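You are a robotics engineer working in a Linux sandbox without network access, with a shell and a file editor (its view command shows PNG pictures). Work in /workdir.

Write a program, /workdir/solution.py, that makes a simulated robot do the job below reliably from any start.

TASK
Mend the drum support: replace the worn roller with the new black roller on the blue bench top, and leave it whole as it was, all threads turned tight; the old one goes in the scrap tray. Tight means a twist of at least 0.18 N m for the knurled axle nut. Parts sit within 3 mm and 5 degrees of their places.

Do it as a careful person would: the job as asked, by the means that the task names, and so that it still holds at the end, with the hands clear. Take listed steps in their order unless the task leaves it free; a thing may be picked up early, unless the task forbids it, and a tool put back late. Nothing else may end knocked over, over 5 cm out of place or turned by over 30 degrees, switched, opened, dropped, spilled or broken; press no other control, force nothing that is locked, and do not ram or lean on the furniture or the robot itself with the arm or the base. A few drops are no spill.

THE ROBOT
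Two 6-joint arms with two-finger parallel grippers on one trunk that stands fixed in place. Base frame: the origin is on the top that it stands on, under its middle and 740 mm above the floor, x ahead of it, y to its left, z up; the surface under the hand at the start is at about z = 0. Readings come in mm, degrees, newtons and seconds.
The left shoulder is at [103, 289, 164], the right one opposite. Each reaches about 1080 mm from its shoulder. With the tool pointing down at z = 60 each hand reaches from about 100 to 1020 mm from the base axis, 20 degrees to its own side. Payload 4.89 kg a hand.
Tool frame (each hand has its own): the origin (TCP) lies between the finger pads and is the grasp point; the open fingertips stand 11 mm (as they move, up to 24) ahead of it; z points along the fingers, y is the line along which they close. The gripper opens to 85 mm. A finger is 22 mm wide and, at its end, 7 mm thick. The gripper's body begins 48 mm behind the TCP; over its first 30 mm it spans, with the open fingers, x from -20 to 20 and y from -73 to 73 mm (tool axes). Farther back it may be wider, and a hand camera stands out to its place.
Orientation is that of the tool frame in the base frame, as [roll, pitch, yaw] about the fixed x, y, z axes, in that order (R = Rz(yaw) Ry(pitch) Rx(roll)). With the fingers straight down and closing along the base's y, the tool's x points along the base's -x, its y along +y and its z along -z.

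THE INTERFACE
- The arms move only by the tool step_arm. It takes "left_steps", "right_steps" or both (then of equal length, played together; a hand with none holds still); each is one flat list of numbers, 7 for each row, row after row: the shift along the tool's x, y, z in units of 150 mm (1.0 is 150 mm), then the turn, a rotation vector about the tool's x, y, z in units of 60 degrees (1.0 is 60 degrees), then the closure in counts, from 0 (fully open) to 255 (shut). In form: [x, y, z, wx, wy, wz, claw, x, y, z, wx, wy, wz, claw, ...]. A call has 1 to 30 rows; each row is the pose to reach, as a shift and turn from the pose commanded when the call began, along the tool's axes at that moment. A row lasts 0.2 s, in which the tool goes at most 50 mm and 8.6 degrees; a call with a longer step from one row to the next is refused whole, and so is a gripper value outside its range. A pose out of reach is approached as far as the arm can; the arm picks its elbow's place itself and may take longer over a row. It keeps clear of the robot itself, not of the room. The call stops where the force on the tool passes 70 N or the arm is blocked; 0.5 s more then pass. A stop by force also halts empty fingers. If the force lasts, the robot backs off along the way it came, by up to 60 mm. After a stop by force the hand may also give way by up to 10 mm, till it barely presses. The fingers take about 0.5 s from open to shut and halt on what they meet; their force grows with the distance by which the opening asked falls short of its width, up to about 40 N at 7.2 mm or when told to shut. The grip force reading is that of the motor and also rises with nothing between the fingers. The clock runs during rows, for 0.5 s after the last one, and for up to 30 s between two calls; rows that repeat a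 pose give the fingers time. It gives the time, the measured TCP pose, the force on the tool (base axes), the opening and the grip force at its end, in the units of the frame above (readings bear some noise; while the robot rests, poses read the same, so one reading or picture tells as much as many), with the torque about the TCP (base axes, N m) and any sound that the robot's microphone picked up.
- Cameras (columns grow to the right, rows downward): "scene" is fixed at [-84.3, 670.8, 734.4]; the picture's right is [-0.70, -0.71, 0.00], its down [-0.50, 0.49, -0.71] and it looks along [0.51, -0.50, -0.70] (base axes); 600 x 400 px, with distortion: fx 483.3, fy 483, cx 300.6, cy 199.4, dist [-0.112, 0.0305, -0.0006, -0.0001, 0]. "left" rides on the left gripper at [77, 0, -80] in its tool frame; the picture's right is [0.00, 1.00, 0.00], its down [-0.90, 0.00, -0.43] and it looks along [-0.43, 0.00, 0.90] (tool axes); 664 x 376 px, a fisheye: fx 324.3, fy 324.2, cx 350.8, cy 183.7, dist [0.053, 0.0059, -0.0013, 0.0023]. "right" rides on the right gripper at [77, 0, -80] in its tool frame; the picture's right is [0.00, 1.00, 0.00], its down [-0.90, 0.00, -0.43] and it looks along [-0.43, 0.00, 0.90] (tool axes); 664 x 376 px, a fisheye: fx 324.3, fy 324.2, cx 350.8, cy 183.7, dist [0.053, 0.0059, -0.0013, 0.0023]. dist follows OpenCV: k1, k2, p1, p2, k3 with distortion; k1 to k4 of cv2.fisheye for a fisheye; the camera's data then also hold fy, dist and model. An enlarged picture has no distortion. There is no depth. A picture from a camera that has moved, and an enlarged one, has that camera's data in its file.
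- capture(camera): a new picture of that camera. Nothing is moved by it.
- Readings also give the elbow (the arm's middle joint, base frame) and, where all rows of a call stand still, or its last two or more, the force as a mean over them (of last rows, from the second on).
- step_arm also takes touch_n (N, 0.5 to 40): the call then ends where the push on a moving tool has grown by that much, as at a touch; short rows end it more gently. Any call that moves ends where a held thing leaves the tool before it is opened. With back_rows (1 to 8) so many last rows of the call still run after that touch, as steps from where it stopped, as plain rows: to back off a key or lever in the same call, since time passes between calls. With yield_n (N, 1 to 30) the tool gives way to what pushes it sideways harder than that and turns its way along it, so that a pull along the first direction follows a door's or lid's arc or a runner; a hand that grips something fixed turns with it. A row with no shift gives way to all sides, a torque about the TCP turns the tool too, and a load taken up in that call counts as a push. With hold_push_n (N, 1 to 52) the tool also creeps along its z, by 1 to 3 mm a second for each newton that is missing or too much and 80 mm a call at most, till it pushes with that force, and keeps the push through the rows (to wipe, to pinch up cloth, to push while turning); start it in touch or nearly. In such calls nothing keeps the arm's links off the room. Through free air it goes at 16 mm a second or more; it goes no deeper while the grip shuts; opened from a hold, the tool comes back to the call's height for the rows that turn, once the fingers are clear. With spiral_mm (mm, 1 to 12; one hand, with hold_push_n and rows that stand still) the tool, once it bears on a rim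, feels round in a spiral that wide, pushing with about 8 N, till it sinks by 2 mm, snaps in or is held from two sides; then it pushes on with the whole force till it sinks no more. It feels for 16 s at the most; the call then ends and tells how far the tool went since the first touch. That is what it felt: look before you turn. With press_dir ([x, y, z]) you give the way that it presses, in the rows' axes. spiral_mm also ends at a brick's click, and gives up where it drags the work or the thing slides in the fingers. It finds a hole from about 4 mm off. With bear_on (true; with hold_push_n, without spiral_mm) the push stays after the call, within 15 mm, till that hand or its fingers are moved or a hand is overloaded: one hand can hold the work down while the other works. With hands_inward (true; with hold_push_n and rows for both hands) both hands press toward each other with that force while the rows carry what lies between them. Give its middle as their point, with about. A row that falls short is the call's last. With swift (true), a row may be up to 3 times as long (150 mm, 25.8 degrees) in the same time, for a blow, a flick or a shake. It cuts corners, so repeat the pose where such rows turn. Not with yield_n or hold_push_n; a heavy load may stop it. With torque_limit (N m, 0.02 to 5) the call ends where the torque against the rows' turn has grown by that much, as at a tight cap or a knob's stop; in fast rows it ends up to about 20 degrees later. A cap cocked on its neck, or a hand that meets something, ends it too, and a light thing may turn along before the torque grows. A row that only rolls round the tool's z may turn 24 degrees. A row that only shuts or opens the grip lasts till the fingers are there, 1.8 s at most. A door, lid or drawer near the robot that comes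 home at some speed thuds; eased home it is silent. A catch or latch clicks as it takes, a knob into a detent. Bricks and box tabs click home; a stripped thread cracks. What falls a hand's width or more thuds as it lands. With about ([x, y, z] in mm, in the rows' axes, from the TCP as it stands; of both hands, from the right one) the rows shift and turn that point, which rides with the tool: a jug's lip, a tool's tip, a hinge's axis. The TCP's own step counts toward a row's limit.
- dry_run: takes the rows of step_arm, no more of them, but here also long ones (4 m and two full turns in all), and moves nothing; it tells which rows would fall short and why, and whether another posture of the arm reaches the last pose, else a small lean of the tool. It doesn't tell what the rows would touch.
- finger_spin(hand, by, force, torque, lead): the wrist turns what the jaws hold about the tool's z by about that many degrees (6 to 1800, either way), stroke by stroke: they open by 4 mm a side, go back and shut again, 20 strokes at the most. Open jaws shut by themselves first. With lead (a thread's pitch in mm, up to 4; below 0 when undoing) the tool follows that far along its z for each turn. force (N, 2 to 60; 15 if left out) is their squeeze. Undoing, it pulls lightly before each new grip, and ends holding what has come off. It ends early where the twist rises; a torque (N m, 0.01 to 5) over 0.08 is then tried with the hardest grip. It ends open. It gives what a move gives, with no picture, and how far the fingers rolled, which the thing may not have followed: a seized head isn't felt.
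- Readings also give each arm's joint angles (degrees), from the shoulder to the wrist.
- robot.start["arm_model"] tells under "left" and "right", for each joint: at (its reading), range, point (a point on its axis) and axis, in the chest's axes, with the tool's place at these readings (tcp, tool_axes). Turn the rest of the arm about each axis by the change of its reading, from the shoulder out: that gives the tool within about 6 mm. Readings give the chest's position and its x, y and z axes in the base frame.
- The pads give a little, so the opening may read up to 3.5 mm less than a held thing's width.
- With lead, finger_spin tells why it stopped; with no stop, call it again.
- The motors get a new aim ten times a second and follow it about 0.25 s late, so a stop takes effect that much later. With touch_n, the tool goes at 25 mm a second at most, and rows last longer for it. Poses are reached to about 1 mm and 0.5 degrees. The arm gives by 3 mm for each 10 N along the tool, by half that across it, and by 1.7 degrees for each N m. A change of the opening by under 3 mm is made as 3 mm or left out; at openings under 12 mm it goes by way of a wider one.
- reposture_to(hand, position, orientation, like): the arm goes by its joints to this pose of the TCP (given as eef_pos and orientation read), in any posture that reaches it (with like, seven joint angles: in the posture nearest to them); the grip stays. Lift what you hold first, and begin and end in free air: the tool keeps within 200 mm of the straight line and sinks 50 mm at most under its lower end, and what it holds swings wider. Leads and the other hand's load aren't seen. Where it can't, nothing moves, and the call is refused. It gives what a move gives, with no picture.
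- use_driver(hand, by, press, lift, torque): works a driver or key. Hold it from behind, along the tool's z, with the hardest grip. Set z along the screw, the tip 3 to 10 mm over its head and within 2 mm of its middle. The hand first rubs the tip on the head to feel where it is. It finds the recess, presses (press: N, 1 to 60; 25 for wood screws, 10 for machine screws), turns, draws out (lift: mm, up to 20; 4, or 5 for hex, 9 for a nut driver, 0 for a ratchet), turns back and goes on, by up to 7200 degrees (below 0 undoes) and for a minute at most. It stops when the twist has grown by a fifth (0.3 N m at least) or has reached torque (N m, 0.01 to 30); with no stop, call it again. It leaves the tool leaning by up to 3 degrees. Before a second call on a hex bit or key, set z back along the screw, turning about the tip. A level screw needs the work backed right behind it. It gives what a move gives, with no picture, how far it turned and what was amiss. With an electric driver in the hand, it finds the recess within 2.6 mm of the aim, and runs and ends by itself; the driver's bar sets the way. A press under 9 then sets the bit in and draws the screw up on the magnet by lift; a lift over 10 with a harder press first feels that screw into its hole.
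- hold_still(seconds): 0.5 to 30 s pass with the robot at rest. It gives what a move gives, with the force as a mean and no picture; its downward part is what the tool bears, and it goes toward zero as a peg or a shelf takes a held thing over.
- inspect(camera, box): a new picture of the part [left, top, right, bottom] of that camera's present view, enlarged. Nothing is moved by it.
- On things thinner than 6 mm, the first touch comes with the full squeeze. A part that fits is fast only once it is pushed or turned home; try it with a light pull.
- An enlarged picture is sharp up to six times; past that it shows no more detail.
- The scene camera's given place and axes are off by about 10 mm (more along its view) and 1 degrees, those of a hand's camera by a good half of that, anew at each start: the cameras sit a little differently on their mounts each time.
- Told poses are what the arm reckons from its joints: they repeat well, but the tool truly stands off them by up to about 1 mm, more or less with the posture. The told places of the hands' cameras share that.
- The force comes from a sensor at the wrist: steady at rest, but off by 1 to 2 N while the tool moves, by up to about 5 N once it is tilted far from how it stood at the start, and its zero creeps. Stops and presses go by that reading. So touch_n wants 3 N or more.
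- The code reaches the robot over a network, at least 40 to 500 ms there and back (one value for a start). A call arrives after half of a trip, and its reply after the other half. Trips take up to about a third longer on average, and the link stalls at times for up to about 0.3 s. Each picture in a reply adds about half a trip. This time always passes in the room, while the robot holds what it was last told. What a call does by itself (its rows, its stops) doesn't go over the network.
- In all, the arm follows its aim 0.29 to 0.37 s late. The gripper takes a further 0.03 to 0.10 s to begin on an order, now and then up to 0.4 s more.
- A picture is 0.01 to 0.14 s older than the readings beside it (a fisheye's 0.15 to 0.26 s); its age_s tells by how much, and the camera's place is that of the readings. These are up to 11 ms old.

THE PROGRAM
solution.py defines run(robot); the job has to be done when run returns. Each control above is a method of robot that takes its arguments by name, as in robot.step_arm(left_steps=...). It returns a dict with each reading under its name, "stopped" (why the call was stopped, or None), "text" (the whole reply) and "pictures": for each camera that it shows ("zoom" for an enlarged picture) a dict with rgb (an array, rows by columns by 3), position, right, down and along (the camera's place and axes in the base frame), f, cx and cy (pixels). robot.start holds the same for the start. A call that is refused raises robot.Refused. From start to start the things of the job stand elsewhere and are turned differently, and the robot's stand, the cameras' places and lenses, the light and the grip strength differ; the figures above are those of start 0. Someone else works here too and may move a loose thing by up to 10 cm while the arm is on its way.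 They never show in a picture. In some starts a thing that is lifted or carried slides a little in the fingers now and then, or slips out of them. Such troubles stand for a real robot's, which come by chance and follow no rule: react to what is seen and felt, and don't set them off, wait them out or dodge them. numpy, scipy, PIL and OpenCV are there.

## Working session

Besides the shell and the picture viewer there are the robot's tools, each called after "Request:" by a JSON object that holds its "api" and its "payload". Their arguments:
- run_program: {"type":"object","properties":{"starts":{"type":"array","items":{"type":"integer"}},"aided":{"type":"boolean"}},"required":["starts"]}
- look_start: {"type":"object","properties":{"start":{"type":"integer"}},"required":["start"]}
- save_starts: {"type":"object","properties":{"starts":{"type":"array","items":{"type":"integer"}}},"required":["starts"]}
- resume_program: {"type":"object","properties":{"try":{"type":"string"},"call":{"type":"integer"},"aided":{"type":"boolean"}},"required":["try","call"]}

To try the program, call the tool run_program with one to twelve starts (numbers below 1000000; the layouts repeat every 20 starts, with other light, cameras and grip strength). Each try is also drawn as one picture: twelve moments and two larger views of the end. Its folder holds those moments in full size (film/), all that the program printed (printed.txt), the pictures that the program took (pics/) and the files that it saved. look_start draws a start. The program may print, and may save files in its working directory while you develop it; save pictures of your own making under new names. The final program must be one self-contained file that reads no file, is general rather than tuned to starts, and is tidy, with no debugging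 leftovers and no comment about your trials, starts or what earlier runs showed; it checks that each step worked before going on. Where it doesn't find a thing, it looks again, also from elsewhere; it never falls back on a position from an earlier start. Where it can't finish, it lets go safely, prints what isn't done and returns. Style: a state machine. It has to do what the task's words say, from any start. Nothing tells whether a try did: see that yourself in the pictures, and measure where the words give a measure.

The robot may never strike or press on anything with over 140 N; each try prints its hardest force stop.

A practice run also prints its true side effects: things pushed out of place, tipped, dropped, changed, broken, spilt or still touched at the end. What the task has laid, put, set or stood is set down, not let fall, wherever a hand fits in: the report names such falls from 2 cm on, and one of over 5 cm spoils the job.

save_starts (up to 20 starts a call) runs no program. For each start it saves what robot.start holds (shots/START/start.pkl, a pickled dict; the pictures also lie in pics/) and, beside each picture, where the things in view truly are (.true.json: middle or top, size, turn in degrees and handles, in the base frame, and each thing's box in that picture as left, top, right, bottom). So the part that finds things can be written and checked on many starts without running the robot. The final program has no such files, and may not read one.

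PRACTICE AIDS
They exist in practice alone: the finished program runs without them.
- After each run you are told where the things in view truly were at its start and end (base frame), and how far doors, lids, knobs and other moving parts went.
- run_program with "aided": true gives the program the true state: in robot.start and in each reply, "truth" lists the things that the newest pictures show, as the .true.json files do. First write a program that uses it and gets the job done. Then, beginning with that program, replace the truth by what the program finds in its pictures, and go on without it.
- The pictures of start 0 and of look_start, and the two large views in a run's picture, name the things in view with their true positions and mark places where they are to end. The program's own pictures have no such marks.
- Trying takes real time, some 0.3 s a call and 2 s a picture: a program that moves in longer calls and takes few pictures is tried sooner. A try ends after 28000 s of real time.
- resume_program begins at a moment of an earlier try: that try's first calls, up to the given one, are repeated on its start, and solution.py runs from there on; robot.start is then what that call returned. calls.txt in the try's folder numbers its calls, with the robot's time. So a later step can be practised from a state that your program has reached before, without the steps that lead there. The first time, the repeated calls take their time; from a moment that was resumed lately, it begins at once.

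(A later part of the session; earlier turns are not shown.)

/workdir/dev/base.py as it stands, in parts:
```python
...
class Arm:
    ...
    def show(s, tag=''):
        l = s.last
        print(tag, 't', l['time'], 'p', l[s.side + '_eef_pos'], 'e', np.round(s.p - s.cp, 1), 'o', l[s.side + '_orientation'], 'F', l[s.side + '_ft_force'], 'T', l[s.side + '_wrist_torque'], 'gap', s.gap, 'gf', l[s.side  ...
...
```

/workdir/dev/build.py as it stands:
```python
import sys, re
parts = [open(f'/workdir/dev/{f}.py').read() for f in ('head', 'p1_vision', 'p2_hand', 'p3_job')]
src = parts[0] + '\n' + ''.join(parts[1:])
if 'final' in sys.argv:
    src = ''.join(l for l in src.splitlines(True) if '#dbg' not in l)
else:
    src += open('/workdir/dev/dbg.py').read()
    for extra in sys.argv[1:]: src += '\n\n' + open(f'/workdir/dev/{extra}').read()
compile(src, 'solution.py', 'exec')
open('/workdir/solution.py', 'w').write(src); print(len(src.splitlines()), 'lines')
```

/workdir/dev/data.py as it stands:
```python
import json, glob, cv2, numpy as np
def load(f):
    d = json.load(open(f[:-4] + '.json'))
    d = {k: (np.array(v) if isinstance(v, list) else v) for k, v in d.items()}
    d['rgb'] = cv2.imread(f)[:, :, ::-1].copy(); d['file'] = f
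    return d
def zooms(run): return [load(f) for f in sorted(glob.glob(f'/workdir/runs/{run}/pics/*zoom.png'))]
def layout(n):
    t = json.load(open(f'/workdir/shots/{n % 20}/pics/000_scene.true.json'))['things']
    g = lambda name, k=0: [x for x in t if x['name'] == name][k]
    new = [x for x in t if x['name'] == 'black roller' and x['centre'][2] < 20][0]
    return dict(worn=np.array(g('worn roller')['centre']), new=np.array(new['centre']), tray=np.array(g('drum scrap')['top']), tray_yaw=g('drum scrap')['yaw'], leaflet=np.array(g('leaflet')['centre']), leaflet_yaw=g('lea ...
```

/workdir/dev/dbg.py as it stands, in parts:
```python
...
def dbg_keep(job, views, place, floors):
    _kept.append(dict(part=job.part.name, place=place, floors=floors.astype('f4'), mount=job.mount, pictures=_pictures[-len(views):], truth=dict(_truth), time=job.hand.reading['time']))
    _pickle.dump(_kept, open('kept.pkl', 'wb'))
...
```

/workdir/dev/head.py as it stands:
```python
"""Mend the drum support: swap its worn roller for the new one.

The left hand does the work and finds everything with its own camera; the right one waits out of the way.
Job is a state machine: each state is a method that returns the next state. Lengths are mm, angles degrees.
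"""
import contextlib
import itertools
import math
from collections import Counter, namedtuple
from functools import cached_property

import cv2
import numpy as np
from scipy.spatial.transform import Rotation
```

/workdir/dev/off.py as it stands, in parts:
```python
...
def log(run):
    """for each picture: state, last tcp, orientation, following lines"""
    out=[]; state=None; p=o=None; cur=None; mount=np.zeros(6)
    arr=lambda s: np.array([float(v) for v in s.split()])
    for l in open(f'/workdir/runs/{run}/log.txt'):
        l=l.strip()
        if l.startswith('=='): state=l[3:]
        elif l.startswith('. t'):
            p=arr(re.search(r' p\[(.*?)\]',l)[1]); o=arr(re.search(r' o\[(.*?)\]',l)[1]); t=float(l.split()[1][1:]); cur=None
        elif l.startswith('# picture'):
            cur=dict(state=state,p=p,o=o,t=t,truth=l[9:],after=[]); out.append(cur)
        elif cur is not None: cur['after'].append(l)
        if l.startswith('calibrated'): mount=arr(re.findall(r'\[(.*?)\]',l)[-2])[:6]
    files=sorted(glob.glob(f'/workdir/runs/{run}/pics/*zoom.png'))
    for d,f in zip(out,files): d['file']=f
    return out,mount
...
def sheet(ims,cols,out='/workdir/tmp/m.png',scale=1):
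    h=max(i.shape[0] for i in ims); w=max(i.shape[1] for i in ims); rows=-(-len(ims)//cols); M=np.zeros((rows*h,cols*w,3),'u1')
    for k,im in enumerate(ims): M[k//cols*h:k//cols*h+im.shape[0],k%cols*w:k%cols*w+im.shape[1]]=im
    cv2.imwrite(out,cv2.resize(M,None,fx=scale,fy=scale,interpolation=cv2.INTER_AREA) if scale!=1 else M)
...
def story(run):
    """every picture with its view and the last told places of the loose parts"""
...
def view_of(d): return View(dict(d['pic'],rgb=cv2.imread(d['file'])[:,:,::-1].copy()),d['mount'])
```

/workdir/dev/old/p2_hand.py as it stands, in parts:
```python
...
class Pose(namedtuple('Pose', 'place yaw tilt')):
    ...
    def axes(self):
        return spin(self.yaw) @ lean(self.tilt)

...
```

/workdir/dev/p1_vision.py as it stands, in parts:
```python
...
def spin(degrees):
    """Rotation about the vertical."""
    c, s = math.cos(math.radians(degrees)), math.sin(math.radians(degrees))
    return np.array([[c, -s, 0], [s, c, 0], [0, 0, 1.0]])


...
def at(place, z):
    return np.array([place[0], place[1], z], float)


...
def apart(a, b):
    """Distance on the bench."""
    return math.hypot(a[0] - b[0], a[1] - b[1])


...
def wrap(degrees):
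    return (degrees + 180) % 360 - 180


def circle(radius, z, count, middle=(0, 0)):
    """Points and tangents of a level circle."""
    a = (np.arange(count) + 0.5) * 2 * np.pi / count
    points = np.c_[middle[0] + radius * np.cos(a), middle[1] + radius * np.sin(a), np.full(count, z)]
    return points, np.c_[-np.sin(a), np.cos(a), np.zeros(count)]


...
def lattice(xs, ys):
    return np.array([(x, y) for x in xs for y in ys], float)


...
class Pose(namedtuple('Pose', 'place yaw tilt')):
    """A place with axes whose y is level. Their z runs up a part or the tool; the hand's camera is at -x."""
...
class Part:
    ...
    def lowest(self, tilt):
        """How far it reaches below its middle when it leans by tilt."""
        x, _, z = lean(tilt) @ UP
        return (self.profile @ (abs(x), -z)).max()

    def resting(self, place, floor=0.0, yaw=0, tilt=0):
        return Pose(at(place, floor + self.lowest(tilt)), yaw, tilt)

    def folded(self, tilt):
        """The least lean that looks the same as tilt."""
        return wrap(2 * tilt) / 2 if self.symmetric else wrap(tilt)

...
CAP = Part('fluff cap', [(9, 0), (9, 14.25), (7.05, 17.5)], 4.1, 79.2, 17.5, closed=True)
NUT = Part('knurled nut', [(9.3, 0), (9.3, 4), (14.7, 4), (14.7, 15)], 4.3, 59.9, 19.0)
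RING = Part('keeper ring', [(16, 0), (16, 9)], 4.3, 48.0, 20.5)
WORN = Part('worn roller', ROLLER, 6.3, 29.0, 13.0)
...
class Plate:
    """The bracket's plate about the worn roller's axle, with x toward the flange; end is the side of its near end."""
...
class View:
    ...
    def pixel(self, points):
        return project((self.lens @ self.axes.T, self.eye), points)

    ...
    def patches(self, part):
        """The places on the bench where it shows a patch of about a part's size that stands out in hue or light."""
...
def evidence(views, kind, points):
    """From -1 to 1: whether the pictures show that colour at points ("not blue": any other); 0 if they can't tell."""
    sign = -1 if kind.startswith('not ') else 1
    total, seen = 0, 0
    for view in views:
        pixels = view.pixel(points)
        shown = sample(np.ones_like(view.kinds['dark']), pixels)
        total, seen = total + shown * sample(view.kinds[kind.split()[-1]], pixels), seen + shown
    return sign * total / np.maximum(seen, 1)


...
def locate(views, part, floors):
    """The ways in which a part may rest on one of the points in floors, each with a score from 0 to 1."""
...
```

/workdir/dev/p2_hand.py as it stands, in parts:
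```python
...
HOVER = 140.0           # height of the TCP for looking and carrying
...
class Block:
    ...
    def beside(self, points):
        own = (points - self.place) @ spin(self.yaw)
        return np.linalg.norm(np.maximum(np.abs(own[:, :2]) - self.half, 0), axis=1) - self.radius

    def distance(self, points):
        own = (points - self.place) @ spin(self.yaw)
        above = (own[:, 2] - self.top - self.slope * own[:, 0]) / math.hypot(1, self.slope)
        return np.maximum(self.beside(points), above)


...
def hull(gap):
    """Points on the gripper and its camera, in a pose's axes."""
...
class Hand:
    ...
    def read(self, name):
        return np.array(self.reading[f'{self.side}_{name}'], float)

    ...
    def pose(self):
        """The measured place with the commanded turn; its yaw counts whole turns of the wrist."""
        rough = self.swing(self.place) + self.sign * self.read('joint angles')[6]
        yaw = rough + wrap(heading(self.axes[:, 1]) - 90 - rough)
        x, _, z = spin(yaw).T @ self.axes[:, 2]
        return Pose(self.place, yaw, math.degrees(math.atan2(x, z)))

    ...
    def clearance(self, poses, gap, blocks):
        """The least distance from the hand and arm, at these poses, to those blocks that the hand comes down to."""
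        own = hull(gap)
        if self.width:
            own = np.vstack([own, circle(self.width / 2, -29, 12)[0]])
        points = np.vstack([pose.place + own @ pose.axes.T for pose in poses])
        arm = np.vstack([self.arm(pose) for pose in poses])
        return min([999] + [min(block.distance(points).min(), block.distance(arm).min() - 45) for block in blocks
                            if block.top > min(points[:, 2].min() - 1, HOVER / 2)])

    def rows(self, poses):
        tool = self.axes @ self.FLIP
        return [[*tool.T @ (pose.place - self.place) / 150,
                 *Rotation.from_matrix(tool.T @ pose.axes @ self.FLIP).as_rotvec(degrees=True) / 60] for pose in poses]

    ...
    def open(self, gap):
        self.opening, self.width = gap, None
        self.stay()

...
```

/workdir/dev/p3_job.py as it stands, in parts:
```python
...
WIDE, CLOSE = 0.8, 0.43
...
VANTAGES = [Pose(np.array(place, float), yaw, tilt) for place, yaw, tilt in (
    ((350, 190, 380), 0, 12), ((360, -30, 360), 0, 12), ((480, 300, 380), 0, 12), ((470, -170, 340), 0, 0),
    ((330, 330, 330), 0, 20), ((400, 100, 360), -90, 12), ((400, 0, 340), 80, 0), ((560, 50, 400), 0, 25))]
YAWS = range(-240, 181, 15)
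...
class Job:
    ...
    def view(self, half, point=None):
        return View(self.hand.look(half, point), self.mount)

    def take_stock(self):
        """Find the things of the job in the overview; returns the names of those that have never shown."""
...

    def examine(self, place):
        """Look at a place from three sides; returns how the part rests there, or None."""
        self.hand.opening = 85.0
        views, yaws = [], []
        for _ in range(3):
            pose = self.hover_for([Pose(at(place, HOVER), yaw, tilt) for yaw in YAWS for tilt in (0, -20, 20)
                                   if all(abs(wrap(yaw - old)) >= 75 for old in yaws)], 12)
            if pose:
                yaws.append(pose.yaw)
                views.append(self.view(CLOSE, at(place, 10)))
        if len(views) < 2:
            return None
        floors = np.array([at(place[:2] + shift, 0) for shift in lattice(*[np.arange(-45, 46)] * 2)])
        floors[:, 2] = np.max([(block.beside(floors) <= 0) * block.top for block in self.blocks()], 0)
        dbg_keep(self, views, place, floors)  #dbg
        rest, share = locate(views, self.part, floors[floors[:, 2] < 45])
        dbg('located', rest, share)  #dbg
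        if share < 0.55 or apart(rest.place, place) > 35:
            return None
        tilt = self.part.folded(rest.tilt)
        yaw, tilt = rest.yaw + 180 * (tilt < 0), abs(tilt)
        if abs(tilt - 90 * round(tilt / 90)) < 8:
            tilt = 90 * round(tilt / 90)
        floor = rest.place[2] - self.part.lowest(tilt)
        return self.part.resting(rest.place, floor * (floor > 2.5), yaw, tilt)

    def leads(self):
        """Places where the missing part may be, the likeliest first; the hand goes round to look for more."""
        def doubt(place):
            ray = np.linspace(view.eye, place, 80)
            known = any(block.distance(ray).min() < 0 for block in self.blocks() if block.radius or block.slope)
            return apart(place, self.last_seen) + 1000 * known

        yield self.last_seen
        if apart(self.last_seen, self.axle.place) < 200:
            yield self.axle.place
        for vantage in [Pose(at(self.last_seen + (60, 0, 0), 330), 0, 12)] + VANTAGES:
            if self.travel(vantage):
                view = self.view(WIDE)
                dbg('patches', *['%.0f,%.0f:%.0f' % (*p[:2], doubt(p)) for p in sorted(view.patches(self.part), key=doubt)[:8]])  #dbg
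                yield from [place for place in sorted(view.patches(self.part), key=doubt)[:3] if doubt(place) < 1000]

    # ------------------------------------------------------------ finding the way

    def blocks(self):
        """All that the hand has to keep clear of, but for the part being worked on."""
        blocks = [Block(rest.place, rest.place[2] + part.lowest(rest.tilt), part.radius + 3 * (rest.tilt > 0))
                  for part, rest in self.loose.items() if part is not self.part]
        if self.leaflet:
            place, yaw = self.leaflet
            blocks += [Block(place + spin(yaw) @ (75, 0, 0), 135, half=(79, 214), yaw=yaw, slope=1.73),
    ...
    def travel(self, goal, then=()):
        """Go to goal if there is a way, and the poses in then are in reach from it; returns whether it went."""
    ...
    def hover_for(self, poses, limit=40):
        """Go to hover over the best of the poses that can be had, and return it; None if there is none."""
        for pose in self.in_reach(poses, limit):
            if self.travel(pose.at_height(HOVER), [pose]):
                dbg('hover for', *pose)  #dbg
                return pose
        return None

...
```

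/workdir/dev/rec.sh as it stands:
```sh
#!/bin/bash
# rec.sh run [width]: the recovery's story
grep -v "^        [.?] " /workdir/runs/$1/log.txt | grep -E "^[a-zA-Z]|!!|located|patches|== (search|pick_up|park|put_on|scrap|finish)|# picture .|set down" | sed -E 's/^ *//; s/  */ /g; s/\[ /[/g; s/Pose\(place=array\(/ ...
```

```bash
cd /workdir/dev; python - <<'EOF'
import re
s=open('p2_hand.py').read()
old=s[s.index("        own = hull(gap)\n"):s.index("    def rows(self")]
new='''        def placed(own):
            return np.vstack([pose.place + own @ pose.axes.T for pose in poses])

        points, arm = placed(hull(gap)), np.vstack([self.arm(pose) for pose in poses])
        level = min(points[:, 2].min() - 1, HOVER / 2)
        if self.width:
            points = np.vstack([points, placed(circle(self.width / 2, -29, 12)[0])])
        return min([999] + [min(block.distance(points).min(), block.distance(arm).min() - 45)
                            for block in blocks if block.top > level])

'''
s=s.replace(old,new); open('p2_hand.py','w').write(s)
EOF
cat > t_patch.py <<'EOF'
from off import *
import collections,sys,time
res=collections.defaultdict(list); miss=[]
for run in sorted(glob.glob('/workdir/runs/'+sys.argv[1]+'*')):
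    run=run.split('/')[-1]; seen=collections.Counter()
    for d in story(run):
        if not d['wide'] or d['state'].split()[0] not in('search','survey'): continue
        v=None
        for part,(c,y,t) in d['loose'].items():
            key=(part,tuple(c),tuple(np.round(d['p'],-1)))
            if seen[key]: continue
            seen[key]=1; v=v or view_of(d); px=v.pixel(c)
            if not(10<px[0]<v.rgb.shape[1]-10 and 10<px[1]<v.rgb.shape[0]*.58): continue
            t0=time.time(); ps=list(v.patches(part)); res['t'].append(time.time()-t0)
            ok=any(apart(p,c)<part.radius*.6+5 for p in ps); res[part.name].append(ok)
            u=[]
            for p in ps:
                if all(apart(p,q)>22 for q in u): u.append(p)
            res[part.name+' n'].append(len(u))
            if not ok:
                x,y=px.astype(int); im=cv2.copyMakeBorder(v.rgb[:,:,::-1].astype('u1'),40,40,40,40,0)[y:y+80,x:x+80].copy()
                cv2.putText(im,run[-2:]+part.name[:5],(0,10),0,.35,(0,255,0)); miss.append(im)
for k,v in res.items(): print(k,len(v),round(np.mean(v),2))
if miss: sheet(miss[:48],8,scale=1.6)
EOF
python t_patch.py 018
```

```text
t 145 0.1
new roller 39 1.0
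new roller n 39 13.51
fluff cap 60 1.0
fluff cap n 60 10.97
knurled nut 28 1.0
knurled nut n 28 23.96
keeper ring 18 1.0
keeper ring n 18 28.33
```

```bash
cd /workdir/dev; cat t_plan.py; grep -E "^ +(bracket|leaflet|tray|plate|new roller) " ../runs/018_start60/log.txt | head -12; cat > t_lead.py <<'EOF'
from off import *
import collections,sys,time
res=collections.defaultdict(list); miss=[]; show=[]
def sightings(self, view):
    blocks = self.blocks()
    out=[]
    for place in view.patches(self.part):
        ray = np.linspace(view.eye, place, 80)
        known = any(block.distance(ray).min() < 0.5 for block in blocks if block.top > 10)
        about = circle(self.part.radius + 12, 0, 24, place)[0]
        inner = circle(self.part.radius * .6, place[2], 12, place)[0]
        bench = (evidence([view], 'blue', about) > 0) | np.any([block.beside(about) <= 0 for block in blocks], 0)
        out.append((place,known,bench.mean(),evidence([view],'not blue',inner).mean()))
    return out
for run in sorted(glob.glob('/workdir/runs/'+sys.argv[1]+'*')):
    run=run.split('/')[-1]; seen=collections.Counter()
    J=Job.__new__(Job); J.loose={}; J.stack=[WORN]; J.tray=J.leaflet=J.axle=J.plate=None; J.calibrated=True; J.scrapped=False; J.overview=[]
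    dbg=lambda *a:None
    for d in story(run):
        if d['wide'] and d['state'].split()[0]=='survey' and len(J.overview)<2:
            J.overview.append(dict(d['pic'],rgb=cv2.imread(d['file'])[:,:,::-1].copy())); J.mount=d['mount']
            if len(J.overview)==2: J.take_stock()
        if not d['wide'] or d['state'].split()[0] not in('search',): continue
        v=None
        for part,(c,y,t) in d['loose'].items():
            key=(part,tuple(c),tuple(np.round(d['p'],-1)))
            if seen[key]: continue
            seen[key]=1; v=v or view_of(d); px=v.pixel(c)
            if not(10<px[0]<v.rgb.shape[1]-10 and 10<px[1]<v.rgb.shape[0]*.58): continue
            J.part=part; J.loose={p:p.resting(c) for p,(c,y,t) in d['loose'].items()}; J.stack=[WORN,RING,NUT,CAP]
            S=sightings(J,v)
            tr=[s for s in S if apart(s[0],c)<part.radius*.6+5]
            b=max(tr,key=lambda s:(not s[1],min(s[2],s[3])))
            good=[s[0] for s in S if not s[1] and s[2]>.7 and s[3]>0]
            u=[]
            for p in good:
                if all(apart(p,q)>22 for q in u): u.append(p)
            ok=any(apart(p,c)<part.radius*.6+5 for p in good)
            res[part.name].append(ok); res[part.name+' false'].append(len([p for p in u if apart(p,c)>22]))
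            if not ok: print(run,part.name,c,b[1:])
            if len([p for p in u if apart(p,c)>22])>0 or not ok:
                im=v.rgb[:,:,::-1].astype('u1').copy()
                for p in u: cv2.circle(im,tuple(int(x) for x in v.pixel(p)),14,(0,255,0),2)
                cv2.circle(im,tuple(int(x) for x in px),20,(0,0,255),2); show.append(im)
for k,v in res.items(): print(k,len(v),round(np.mean(v),2))
sheet(show[::max(1,len(show)//12)][:12],3,scale=.6)
EOF
python t_lead.py 018
```

```text
from off import *
import time
class R:
    Refused=ValueError
    start=pickle.load(open('/workdir/shots/3/start.pkl','rb'))
    def dry_run(s,**k): return {'text':''}
j=Job(R()); j.plate=Plate(); j.axle=Spot(np.array([302.,50,0]),0); j.leaflet=Spot(np.array([374.,74,0]),-2); j.tray=Spot(np.array([433.,-287,0]),-64)
print(j.hand.arm(Pose(np.array([430,-284,55.]),0,0))[[0,4,-1]], [round(j.hand.clearance([Pose(np.array([430,-284,z]),0,0)],70,j.blocks()[:2]),1) for z in (90,70,55,43)])
for part,tilt in ((CAP,0),(CAP,90),(CAP,180),(NUT,0),(NUT,90),(NUT,180),(NUT,166),(RING,0),(RING,90),(RING,14),(NEW,0),(NEW,90)):
    j.part=part; rest=part.resting((230,150),0,20,tilt); t=time.time()
    g=list(j.grasps(rest)); r=j.ranked(g[0]); p=r[0]; gr=j.grip_on(rest,p); j.grip=gr
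    q=j.carrying(at((200,200),part.lowest(gr.slant)),0,gr.slant); own=hull(2*part.radius)
    print(part.name,tilt,len(g[0]),len(r),len(g[1]),'yaw',p.yaw,'tilt',p.tilt,gr.offset,round(gr.pitch),gr.slant,'low %.1f %.1f'%((p.place+own@p.axes.T)[:,2].min(),(q.place+own@q.axes.T)[:,2].min()),'%.1fs'%(time.time()-t))
    bracket [260.  76.   0.] 0.0 0.95
    leaflet [416. 190.   0.] 0.0 0.99
    tray [ 169.33 -212.      0.  ] -61.67 0.9
    new roller [332. 316.   0.] 0.92
    bracket [252.  68.   0.] 0.0 0.95
    leaflet [411. 183.   0.] 0.0 0.99
    tray [ 160. -220.    0.] -62.5 0.93
    new roller [326. 310.   0.] 0.93
    plate [252.33 150.01  -0.04] 1.0
    bracket [252.  68.   0.] 0.0 0.94
    leaflet [411. 183.   0.] 0.0 0.99
    tray [ 160. -220.    0.] -62.5 0.92
    bracket [252.  68.   0.] 0.0 0.95
    leaflet [411. 183.   0.] 0.0 0.99
    tray [ 160. -220.    0.] -62.5 0.94
    bracket [252.  68.   0.] 0.0 0.97
    leaflet [362. 102.   0.] 14.0 0.98
    tray [ 348. -212.    0.] -62.5 0.93
    bracket [352. -32.   0.] 0.0 0.98
    leaflet [ 495.71 -112.86    0.  ] 0.0 0.99
    tray [ 224. -294.    0.] -90.0 0.92
    bracket [304. -32.   0.] 0.0 0.96
    leaflet [374.  74.   0.] -2.0 0.98
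    tray [ 429.33 -282.67    0.  ] -65.0 0.92
    bracket [354.67  18.67   0.  ] 0.0 0.91
    leaflet [495.71   3.14   0.  ] 0.0 0.98
    tray [ 338. -248.    0.] -60.0 0.9
    bracket [352.  20.   0.] 0.0 0.93
    leaflet [510. 104.   0.] 2.0 0.89
    tray [ 440. -276.    0.] -82.5 0.93
    bracket [352. -32.   0.] 0.0 0.98
    leaflet [514.  -4.   0.] 0.0 0.96
    tray [ 314. -270.    0.] -80.0 0.92
    bracket [354. -32.   0.] 0.0 0.95
    leaflet [486.  20.   0.] 4.0 0.98
    tray [ 352. -332.    0.] 70.0 0.92
new roller 29 1.0
new roller false 29 0.66
fluff cap 37 1.0
fluff cap false 37 0.11
knurled nut 18 1.0
knurled nut false 18 0.56
keeper ring 10 1.0
keeper ring false 10 0.2
```

View /workdir/tmp/m.png

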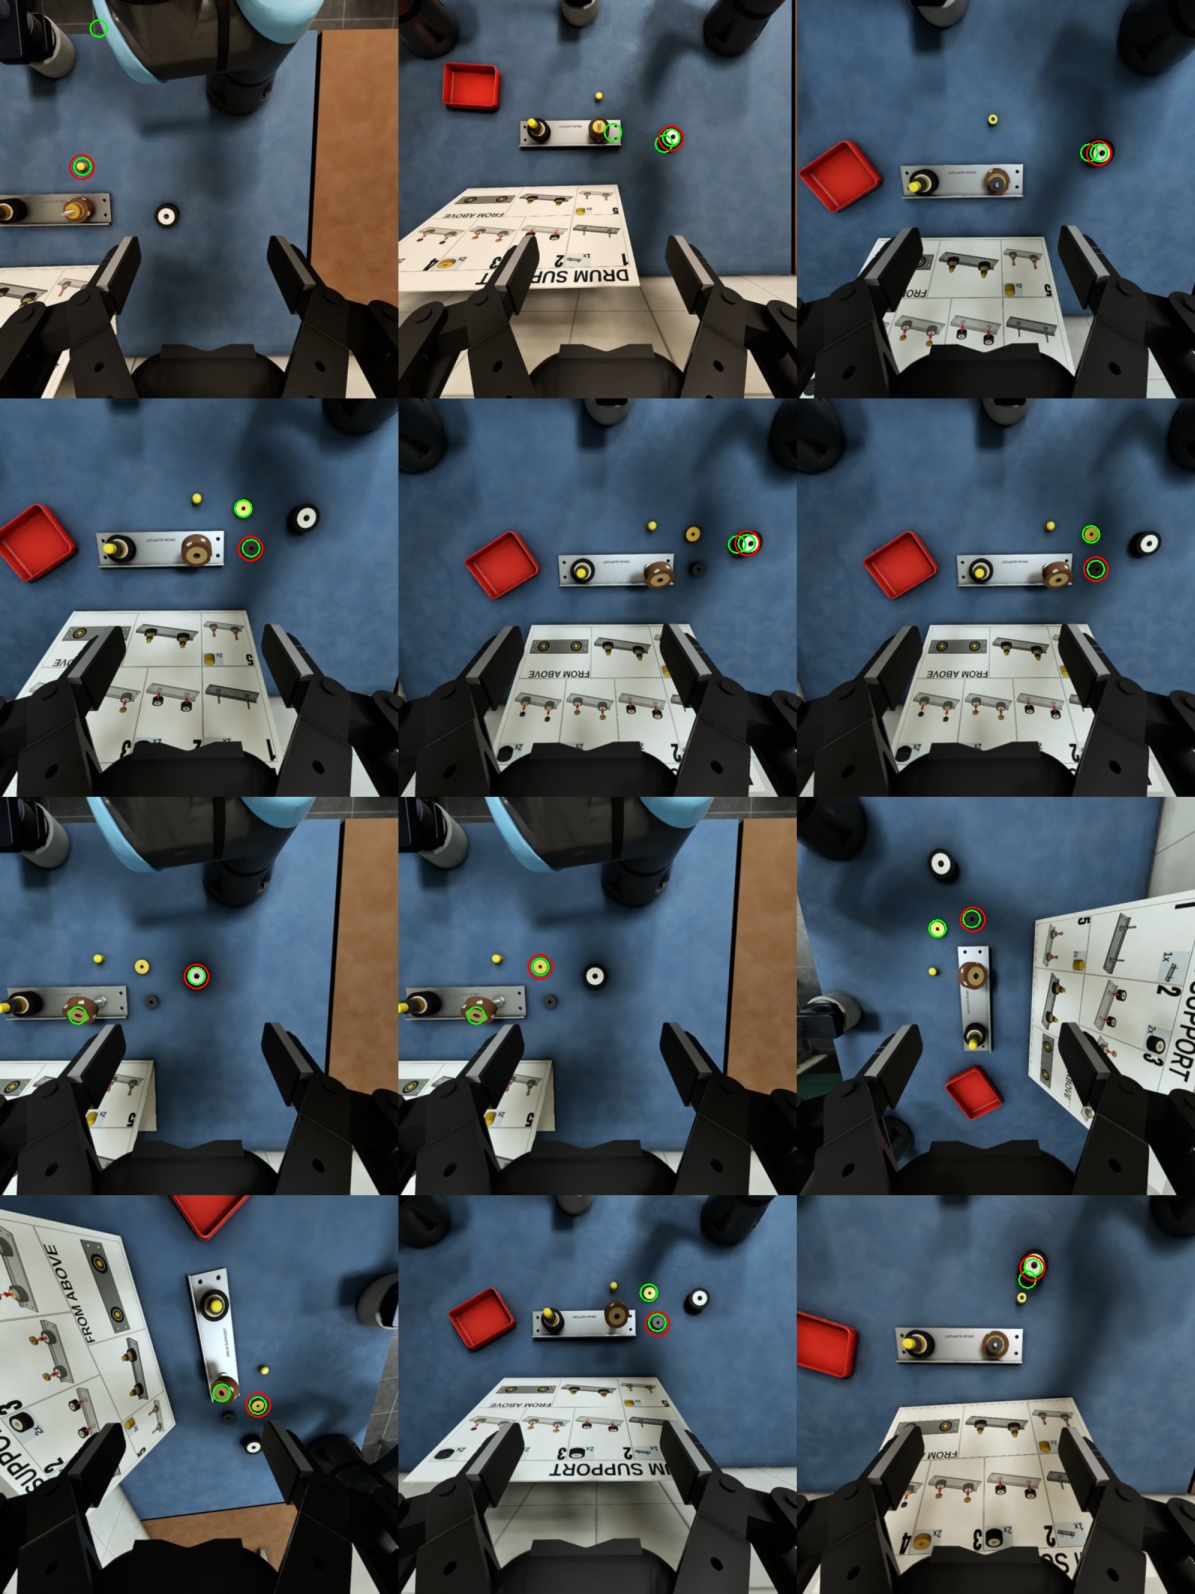

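```bash
cd /workdir/dev; python - <<'EOF'
s=open('p3_job.py').read()
old=s[s.index("    def examine(self"):s.index("    # ------------------------------------------------------------ finding the way")]
new='''    def examine(self, place):
        """Look at a place from three sides; returns how the part rests there, or None."""
        part, blocks, views, yaws = self.part, self.blocks(), [], []
        self.hand.opening = 85.0
        for _ in range(3):
            pose = self.hover_for([Pose(at(place, HOVER), yaw, tilt) for yaw in YAWS for tilt in (0, -20, 20, -35, 35)
                                   if all(abs(wrap(yaw - old)) >= 75 for old in yaws)], 12)
            if pose:
                yaws.append(pose.yaw)
                views.append(self.view(CLOSE, at(place, 10)))
        if len(views) < 2:
            return None
        floors = np.array([at(place[:2] + shift, 0) for shift in lattice(*[np.arange(-45, 46, 1.5)] * 2)])
        floors[:, 2] = np.max([(block.beside(floors) <= 0) * block.top for block in blocks], 0)
        dbg_keep(self, views, place, floors)  #dbg
        found = [(rest, score) for rest, score in locate(views, part, floors[floors[:, 2] < 45])
                 if apart(rest.place, place) < 35 and min(block.distance(rest.place[None]) for block in blocks) > 2]
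        rest, score = max(found, key=lambda each: each[1], default=(None, 0))
        dbg('located', rest, score)  #dbg
        if score < 0.68:
            return None
        tilt = part.folded(rest.tilt)
        yaw, tilt = rest.yaw + 180 * (tilt < 0), abs(tilt)
        if abs(tilt - 90 * round(tilt / 90)) < 8:
            tilt = 90 * round(tilt / 90)
        floor = rest.place[2] - part.lowest(tilt)
        return part.resting(rest.place, floor * (floor > 2.5), yaw, tilt)

    def strays(self, view):
        """Where the view shows something of the part's size lying about that is none of the known things."""
        part, blocks = self.part, self.blocks()
        for place in view.patches(part):
            ray, around = np.linspace(view.eye, place, 80), circle(part.radius + 12, 0, 24, place)[0]
            known = any(block.distance(ray).min() < 0.5 for block in blocks if block.top > Plate.TOP)
            bench = (evidence([view], 'blue', around) > 0) | np.any([block.beside(around) <= 0 for block in blocks], 0)
            solid = evidence([view], 'not blue', circle(0.6 * part.radius, place[2], 12, place)[0]).mean() > 0
            if solid and bench.mean() > 0.6 and not known:
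                yield place

    def leads(self):
        """Places where the missing part may be, the likeliest first; the hand goes round to look for more."""
        place, yaw = self.axle
        if apart(self.last_seen, place) < 30:
            yield place
        views = (self.view(WIDE) for vantage in [Pose(at(self.last_seen + (60, 0, 0), 330), 0, 12)] + VANTAGES
                 if self.travel(vantage))
        for count, view in enumerate(views):
            strays = sorted(self.strays(view), key=lambda stray: apart(stray, self.last_seen))
            dbg('patches', *['%.0f,%.0f' % tuple(p[:2]) for p in strays[:8]])  #dbg
            yield from strays
            if count == 1:
                yield from (self.last_seen, place)
        yield from (place + spin(yaw) @ (0, self.plate.end * y, 0) for y in (50, -55, -105, -210))

'''
s=s.replace(old,new); open('p3_job.py','w').write(s)
EOF
sed -n '/def search/,/raise GiveUp/p' p3_job.py
```

```text
    def search(self):
        """Follow up one lead after the other till the missing part is found."""
        tried = []
        for place in self.leads():
            if all(apart(place, old) > 22 for old in tried):
                tried.append(place)
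                if apart(place, self.axle.place) < 30 and self.find_on_axle() is not None:
                    self.stack.append(self.part)
                    self.last_seen = None
                    return self.check
                rest = self.examine(place)
                if rest:
                    self.loose[self.part], self.last_seen = rest, None
                    return self.choose
        raise GiveUp(f'could not find the {self.part.name}')
```

```bash
cd /workdir/dev; python build.py drill.py
```

```text
1371 lines
```

Request:
{"api": "run_program", "payload": {"starts": [60,61,62,63,65,66], "aided": true}}

```text
start 60: the program ran to its end; ended at 125 s after 94 calls; force stops 0; side effects: none; picture: runs/019_start60/film.png
truly, at the start (base frame, mm): black roller middle [327.0, 314.0, 13.0], turned -157.0 degrees; keeper ring middle [252.0, 150.0, 48.0], turned -90.0 degrees; black roller middle [252.0, -10.0, 29.0], turned -90.0 degrees; keeper ring middle [252.0, -10.0, 48.0], turned -90.0 degrees; knurled axle nut middle [252.0, 150.0, 60.0], turned -90.0 degrees; fluff cap middle [252.0, 150.0, 79.0], turned -90.0 degrees; knurled axle nut middle [252.0, -10.0, 60.0], turned -90.0 degrees; fluff cap middle [252.0, -10.0, 79.0], turned -90.0 degrees; worn roller middle [252.0, 150.0, 29.0], turned -90.0 degrees; drum scrap top [158.0, -222.0, 4.0], turned -60.0 degrees; leaflet middle [510.0, 183.0, 133.0], turned -89.0 degrees
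truly, at the end (base frame, mm): black roller middle [327.0, 314.0, 13.0], turned -157.0 degrees; keeper ring middle [252.0, 150.0, 48.0], turned -90.0 degrees; black roller middle [252.0, -10.0, 29.0], turned -90.0 degrees; keeper ring middle [252.0, -10.0, 48.0], turned -90.0 degrees; knurled axle nut middle [252.0, 150.0, 60.0], turned -90.0 degrees; fluff cap middle [207.0, 34.0, 9.0], turned -167.0 degrees; knurled axle nut middle [252.0, -10.0, 60.0], turned -90.0 degrees; fluff cap middle [252.0, -10.0, 79.0], turned -90.0 degrees; worn roller middle [252.0, 150.0, 29.0], turned -90.0 degrees; drum scrap top [158.0, -222.0, 4.0], turned -60.0 degrees; drum support bracket middle [254.0, 70.0, 40.0], turned -90.0 degrees; scrap tray middle [158.0, -222.0, 14.0], turned -60.0 degrees; leaflet middle [510.0, 183.0, 133.0], turned -89.0 degrees
m 0 to 255.
fluff cap: -0.8999999999999915 is not a number from 0 to 255.
fluff cap: -0.8999999999999915 is not a number from 0 to 255.
fluff cap: -0.8999999999999915 is not a number from 0 to 255.
fluff cap: -0.8999999999999915 is not a number from 0 to 255.
fluff cap: -0.8999999999999915 is not a number from 0 to 255.
fluff cap: -0.8999999999999915 is not a number from 0 to 255.
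Gave up: no headway in the step "recover". Not done: the new roller is not fitted, the keeper ring is not fitted, the knurled nut is not fitted, the fluff cap is not fitted, the worn roller is not in the scrap tray.

start 61: the program ran to its end; ended at 375 s after 241 calls; force stops 0; side effects: none; picture: runs/019_start61/film.png
truly, at the start (base frame, mm): black roller middle [228.0, 384.0, 13.0], turned -165.0 degrees; keeper ring middle [252.0, 150.0, 48.0], turned -90.0 degrees; black roller middle [252.0, -10.0, 29.0], turned -90.0 degrees; keeper ring middle [252.0, -10.0, 48.0], turned -90.0 degrees; knurled axle nut middle [252.0, 150.0, 60.0], turned -90.0 degrees; fluff cap middle [252.0, 150.0, 79.0], turned -90.0 degrees; knurled axle nut middle [252.0, -10.0, 60.0], turned -90.0 degrees; fluff cap middle [252.0, -10.0, 79.0], turned -90.0 degrees; worn roller middle [252.0, 150.0, 29.0], turned -90.0 degrees; drum scrap top [349.0, -212.0, 4.0], turned -62.0 degrees; leaflet middle [456.0, 131.0, 133.0], turned -75.0 degrees; scrap tray middle [349.0, -212.0, 14.0], turned -62.0 degrees
truly, at the end (base frame, mm): black roller middle [251.0, 150.0, 29.0], turned -136.0 degrees; keeper ring middle [252.0, 150.0, 48.0], turned -89.0 degrees; black roller middle [252.0, -10.0, 29.0], turned -90.0 degrees; keeper ring middle [252.0, -10.0, 48.0], turned -90.0 degrees; knurled axle nut middle [-49.0, 85.0, 8.0], turned -113.0 degrees; fluff cap middle [152.0, 151.0, 9.0], turned -90.0 degrees; knurled axle nut middle [252.0, -10.0, 60.0], turned -90.0 degrees; fluff cap middle [252.0, -10.0, 79.0], turned -90.0 degrees; worn roller middle [347.0, -211.0, 17.0], turned -89.0 degrees; drum scrap top [349.0, -212.0, 4.0], turned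 -62.0 degrees; drum support bracket middle [254.0, 70.0, 40.0], turned -90.0 degrees
 is not a number from 0 to 255.
knurled nut: -0.29999999999998295 is not a number from 0 to 255.
knurled nut: -0.29999999999998295 is not a number from 0 to 255.
knurled nut: -0.29999999999998295 is not a number from 0 to 255.
knurled nut: -0.29999999999998295 is not a number from 0 to 255.
knurled nut: -0.29999999999998295 is not a number from 0 to 255.
knurled nut: -0.29999999999998295 is not a number from 0 to 255.
knurled nut: -0.29999999999998295 is not a number from 0 to 255.
Gave up: no headway in the step "recover". Not done: the knurled nut is not fitted, the fluff cap is not fitted.

start 62: the program ran to its end; ended at 123 s after 95 calls; force stops 0; side effects: none; picture: runs/019_start62/film.png
truly, at the start (base frame, mm): black roller middle [370.0, 249.0, 13.0], turned 89.0 degrees; keeper ring middle [352.0, 50.0, 48.0], turned -90.0 degrees; black roller middle [352.0, -110.0, 29.0], turned -90.0 degrees; keeper ring middle [352.0, -110.0, 48.0], turned -90.0 degrees; knurled axle nut middle [352.0, 50.0, 60.0], turned -90.0 degrees; fluff cap middle [352.0, 50.0, 79.0], turned -90.0 degrees; knurled axle nut middle [352.0, -110.0, 60.0], turned -90.0 degrees; fluff cap middle [352.0, -110.0, 79.0], turned -90.0 degrees; worn roller middle [352.0, 50.0, 29.0], turned -90.0 degrees; drum scrap top [226.0, -297.0, 4.0], turned -94.0 degrees; leaflet middle [596.0, -108.0, 133.0], turned -89.0 degrees; drum support bracket middle [354.0, -30.0, 40.0], turned -90.0 degrees
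truly, at the end (base frame, mm): black roller middle [370.0, 249.0, 13.0], turned 89.0 degrees; keeper ring middle [352.0, 50.0, 48.0], turned -90.0 degrees; black roller middle [352.0, -110.0, 29.0], turned -90.0 degrees; keeper ring middle [352.0, -110.0, 48.0], turned -90.0 degrees; knurled axle nut middle [352.0, 50.0, 60.0], turned -90.0 degrees; fluff cap middle [376.0, -28.0, 17.0], turned -13.0 degrees; knurled axle nut middle [352.0, -110.0, 60.0], turned -90.0 degrees; fluff cap middle [352.0, -110.0, 79.0], turned -90.0 degrees; worn roller middle [352.0, 50.0, 29.0], turned -90.0 degrees; drum scrap top [226.0, -297.0, 4.0], turned -94.0 degrees; drum support bracket middle [354.0, -30.0, 40.0], turned -90.0 degrees; leaflet middle [596.0, -108.0, 133.0], turned -89.0 degrees; scrap tray middle [226.0, -297.0, 14.0], turned -94.0 degrees
m 0 to 255.
fluff cap: -0.8999999999999915 is not a number from 0 to 255.
fluff cap: -0.8999999999999915 is not a number from 0 to 255.
fluff cap: -0.8999999999999915 is not a number from 0 to 255.
fluff cap: -0.8999999999999915 is not a number from 0 to 255.
fluff cap: -0.8999999999999915 is not a number from 0 to 255.
fluff cap: -0.8999999999999915 is not a number from 0 to 255.
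Gave up: no headway in the step "recover". Not done: the new roller is not fitted, the keeper ring is not fitted, the knurled nut is not fitted, the fluff cap is not fitted, the worn roller is not in the scrap tray.

start 63: the program ran to its end; ended at 736 s after 426 calls; force stops 0; side effects: none; picture: runs/019_start63/film.png
truly, at the start (base frame, mm): black roller middle [172.0, 27.0, 13.0], turned 10.0 degrees; keeper ring middle [302.0, 50.0, 48.0], turned -90.0 degrees; black roller middle [302.0, -110.0, 29.0], turned -90.0 degrees; keeper ring middle [302.0, -110.0, 48.0], turned -90.0 degrees; knurled axle nut middle [302.0, 50.0, 60.0], turned -90.0 degrees; fluff cap middle [302.0, 50.0, 79.0], turned -90.0 degrees; knurled axle nut middle [302.0, -110.0, 60.0], turned -90.0 degrees; fluff cap middle [302.0, -110.0, 79.0], turned -90.0 degrees; worn roller middle [302.0, 50.0, 29.0], turned -90.0 degrees; drum scrap top [433.0, -287.0, 4.0], turned -64.0 degrees; leaflet middle [473.0, 71.0, 133.0], turned -92.0 degrees; scrap tray middle [433.0, -287.0, 14.0], turned -64.0 degrees; drum support bracket middle [304.0, -30.0, 40.0], turned -90.0 degrees
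truly, at the end (base frame, mm): black roller middle [301.0, 51.0, 29.0], turned -172.0 degrees; keeper ring middle [301.0, 50.0, 48.0], turned -91.0 degrees; black roller middle [302.0, -109.0, 29.0], turned -90.0 degrees; keeper ring middle [302.0, -109.0, 48.0], turned -90.0 degrees; knurled axle nut middle [301.0, 51.0, 60.0], turned -92.0 degrees; fluff cap middle [301.0, 51.0, 79.0], turned -103.0 degrees; knurled axle nut middle [302.0, -109.0, 60.0], turned -90.0 degrees; fluff cap middle [302.0, -109.0, 79.0], turned -90.0 degrees; worn roller middle [434.0, -281.0, 17.0], turned 26.0 degrees; drum scrap top [433.0, -287.0, 4.0], turned -64.0 degrees; leaflet middle [473.0, 71.0, 133.0], turned -92.0 degrees; drum support bracket middle [303.0, -29.0, 40.0], turned -90.0 degrees; scrap tray middle [433.0, -287.0, 14.0], turned -64.0 degrees
fluff cap: (drill) it was let fall.
fluff cap: it does not show on the axle.
worn roller: (drill) it was let fall.
worn roller: it does not show on the axle.
new roller: (drill) it was let fall.
keeper ring: (drill) it was let fall.
The drum support is mended.

start 65: the program ran to its end; ended at 649 s after 445 calls; force stops 0; side effects: none; picture: runs/019_start65/film.png
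truly, at the start (base frame, mm): black roller middle [295.0, 327.0, 13.0], turned -31.0 degrees; keeper ring middle [352.0, 100.0, 48.0], turned -90.0 degrees; black roller middle [352.0, -60.0, 29.0], turned -90.0 degrees; keeper ring middle [352.0, -60.0, 48.0], turned -90.0 degrees; knurled axle nut middle [352.0, 100.0, 60.0], turned -90.0 degrees; fluff cap middle [352.0, 100.0, 79.0], turned -90.0 degrees; knurled axle nut middle [352.0, -60.0, 60.0], turned -90.0 degrees; fluff cap middle [352.0, -60.0, 79.0], turned -90.0 degrees; worn roller middle [352.0, 100.0, 29.0], turned -90.0 degrees; drum scrap top [340.0, -250.0, 4.0], turned -60.0 degrees; leaflet middle [595.0, 7.0, 133.0], turned -90.0 degrees; scrap tray middle [340.0, -250.0, 14.0], turned -60.0 degrees; drum support bracket middle [354.0, 20.0, 40.0], turned -90.0 degrees
truly, at the end (base frame, mm): black roller middle [350.0, 101.0, 29.0], turned -31.0 degrees; keeper ring middle [349.0, 100.0, 48.0], turned -89.0 degrees; black roller middle [352.0, -59.0, 29.0], turned -89.0 degrees; keeper ring middle [352.0, -59.0, 48.0], turned -89.0 degrees; knurled axle nut middle [350.0, 101.0, 60.0], turned -97.0 degrees; fluff cap middle [350.0, 101.0, 79.0], turned 170.0 degrees; knurled axle nut middle [352.0, -59.0, 60.0], turned -89.0 degrees; fluff cap middle [352.0, -59.0, 79.0], turned -89.0 degrees; worn roller middle [338.0, -248.0, 17.0], turned -122.0 degrees; drum scrap top [340.0, -250.0, 4.0], turned -60.0 degrees; drum support bracket middle [353.0, 21.0, 40.0], turned -89.0 degrees; leaflet middle [595.0, 7.0, 133.0], turned -90.0 degrees; scrap tray middle [340.0, -250.0, 14.0], turned -60.0 degrees
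fluff cap: (drill) it was let fall.
worn roller: (drill) it was let fall.
worn roller: it does not show on the axle.
worn roller: (drill) it was let fall.
worn roller: (drill) it was let fall.
worn roller: the fingers did not find it.
The drum support is mended.

start 66: the program ran to its end; ended at 655 s after 427 calls; force stops 0; side effects: none; picture: runs/019_start66/film.png
truly, at the start (base frame, mm): black roller middle [251.0, -32.0, 13.0], turned -117.0 degrees; keeper ring middle [352.0, 100.0, 48.0], turned -90.0 degrees; black roller middle [352.0, -60.0, 29.0], turned -90.0 degrees; keeper ring middle [352.0, -60.0, 48.0], turned -90.0 degrees; knurled axle nut middle [352.0, 100.0, 60.0], turned -90.0 degrees; fluff cap middle [352.0, 100.0, 79.0], turned -90.0 degrees; knurled axle nut middle [352.0, -60.0, 60.0], turned -90.0 degrees; fluff cap middle [352.0, -60.0, 79.0], turned -90.0 degrees; worn roller middle [352.0, 100.0, 29.0], turned -90.0 degrees; drum scrap top [442.0, -280.0, 4.0], turned -83.0 degrees; leaflet middle [609.0, 108.0, 133.0], turned -87.0 degrees; scrap tray middle [442.0, -280.0, 14.0], turned -83.0 degrees; drum support bracket middle [354.0, 20.0, 40.0], turned -90.0 degrees
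truly, at the end (base frame, mm): black roller middle [349.0, 100.0, 29.0], turned 147.0 degrees; keeper ring middle [349.0, 101.0, 48.0], turned -46.0 degrees; black roller middle [352.0, -59.0, 29.0], turned -89.0 degrees; keeper ring middle [352.0, -59.0, 48.0], turned -89.0 degrees; knurled axle nut middle [350.0, 101.0, 60.0], turned -95.0 degrees; fluff cap middle [350.0, 101.0, 79.0], turned 138.0 degrees; knurled axle nut middle [352.0, -59.0, 60.0], turned -89.0 degrees; fluff cap middle [352.0, -59.0, 79.0], turned -89.0 degrees; worn roller middle [440.0, -276.0, 17.0], turned -85.0 degrees; drum scrap top [442.0, -280.0, 4.0], turned -83.0 degrees; drum support bracket middle [353.0, 21.0, 40.0], turned -89.0 degrees; leaflet middle [609.0, 108.0, 133.0], turned -87.0 degrees
fluff cap: (drill) it was let fall.
keeper ring: (drill) it was let fall.
new roller: it slipped out of the fingers.
new roller: it slipped out of the fingers.
new roller: it slipped out of the fingers.
new roller: (drill) it was let fall.
The drum support is mended.
```

```bash
cd /workdir/dev; for r in 60 61 62; do echo "--- $r"; ./rec.sh 019_start$r 170 | grep -v "not a number"; done
```

```text
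--- 60
# black roller [327, 314, 13] y-157 t0; worn roller [252, 150, 29] y-90 t0; 
!! drill drop 18.1 [253.8 144.8 145. ] -0.2 25
fluff cap: (drill) it was let fall.
# fluff cap [207, 34, 9] y-167 t90
fluff cap: it does not show on the axle.
== search fluff cap 75
located [228.7, 143.8, 51.5]), yaw=2, tilt=92.1) 0.4
patches 206,34 206,34 206,33 206,33 206,34 206,34 206,33 206,33
located [207.1 , 34.3, 8.6]), yaw=102.3, tilt=91.5) 0.8
== pick_up fluff cap 115.5
fluff cap: it is out of reach.
Gave up: no headway in the step "recover". Not done: the new roller is not fitted, the keeper ring is not fitted, the knurled nut is not fitted, the fluff cap is not fitt
--- 61
# black roller [228, 384, 13] y-165 t0; worn roller [252, 150, 29] y-90 t0; 
== park fluff cap 38.2
set down [-0.1 -0.3 -0.2]
# fluff cap [152, 151, 9] y-90 t0
== park knurled nut 131.2
set down [0.4 -0.2 -0.5 ]
# knurled axle nut [152, 71, 8] y-76 t0; worn roller [251, 150, 29] y-90 t0
== park keeper ring 162.1
set down [0 -0.2 0.3 ]
# keeper ring [150, -70, 5] y-89 t0
== scrap worn roller 193.2
# worn roller [346, -212, 127] y-89 t1
set down [0.1 0.4 0.4 ]
# worn roller [347, -211, 17] y-89 t0
== pick_up new roller 208.7
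== park new roller 223.9
set down [0.1 -0.1 0.4 ]
== pick_up new roller 237.7
# black roller [355, 408, 13] y-150 t0
== put_on new roller 250.9
# black roller [251, 150, 126] y-136 t0
# black roller [251, 150, 29] y-136 t0
== pick_up keeper ring 270.4
keeper ring: the fingers did not find it.
# keeper ring [167, -10, 5] y-89 t0
== search keeper ring 294.2
patches 167,-13 167,-12 167,-12 167,-12 167,-12 167,-12 166,-11 166,-11
located [167.1, -10.6, 4.2]), yaw=-103.6, tilt=0.1) 0.9
== pick_up keeper ring 308.4
== put_on keeper ring 323.9
# keeper ring [253, 148, 120] y-89 t0
== pick_up knurled nut 340.1
!! drill drop 29.2 [144.5 80 145. ] 0 40
knurled nut: (drill) it was let fall.
# knurled axle nut [-49, 85, 8] y-113 t180
== search knurled nut 364.6
patches -38,83 -50,87 -50,87 353,-232 354,-232 354,-232 354,-232 354,-232
knurled nut: the arm was held up on its way.
Gave up: no headway in the step "recover". Not done: the knurled nut is not fitted, the fluff cap is not fitted.
--- 62
# black roller [370, 249, 13] y89 t0; worn roller [352, 50, 29] y-90 t0; 
!! drill drop 18 [368.9 33.1 145. ] 0 25
fluff cap: (drill) it was let fall.
# fluff cap [376, -28, 17] y-13 t90
fluff cap: it does not show on the axle.
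== search fluff cap 74.3
located [328.6, 57.2, 51.4]), yaw=-1.2, tilt=88.4) 0.4
patches 376,-31 376,-31 376,-31 376,-31 376,-31 376,-31 376,-31 376,-31
located [376.2, -27.4, 16.7]), yaw=78, tilt=86.5) 0.7
== pick_up fluff cap 112.9
fluff cap: it is out of reach.
Gave up: no headway in the step "recover". Not done: the new roller is not fitted, the keeper ring is not fitted, the knurled nut is not fitted, the fluff cap is not fitt
```

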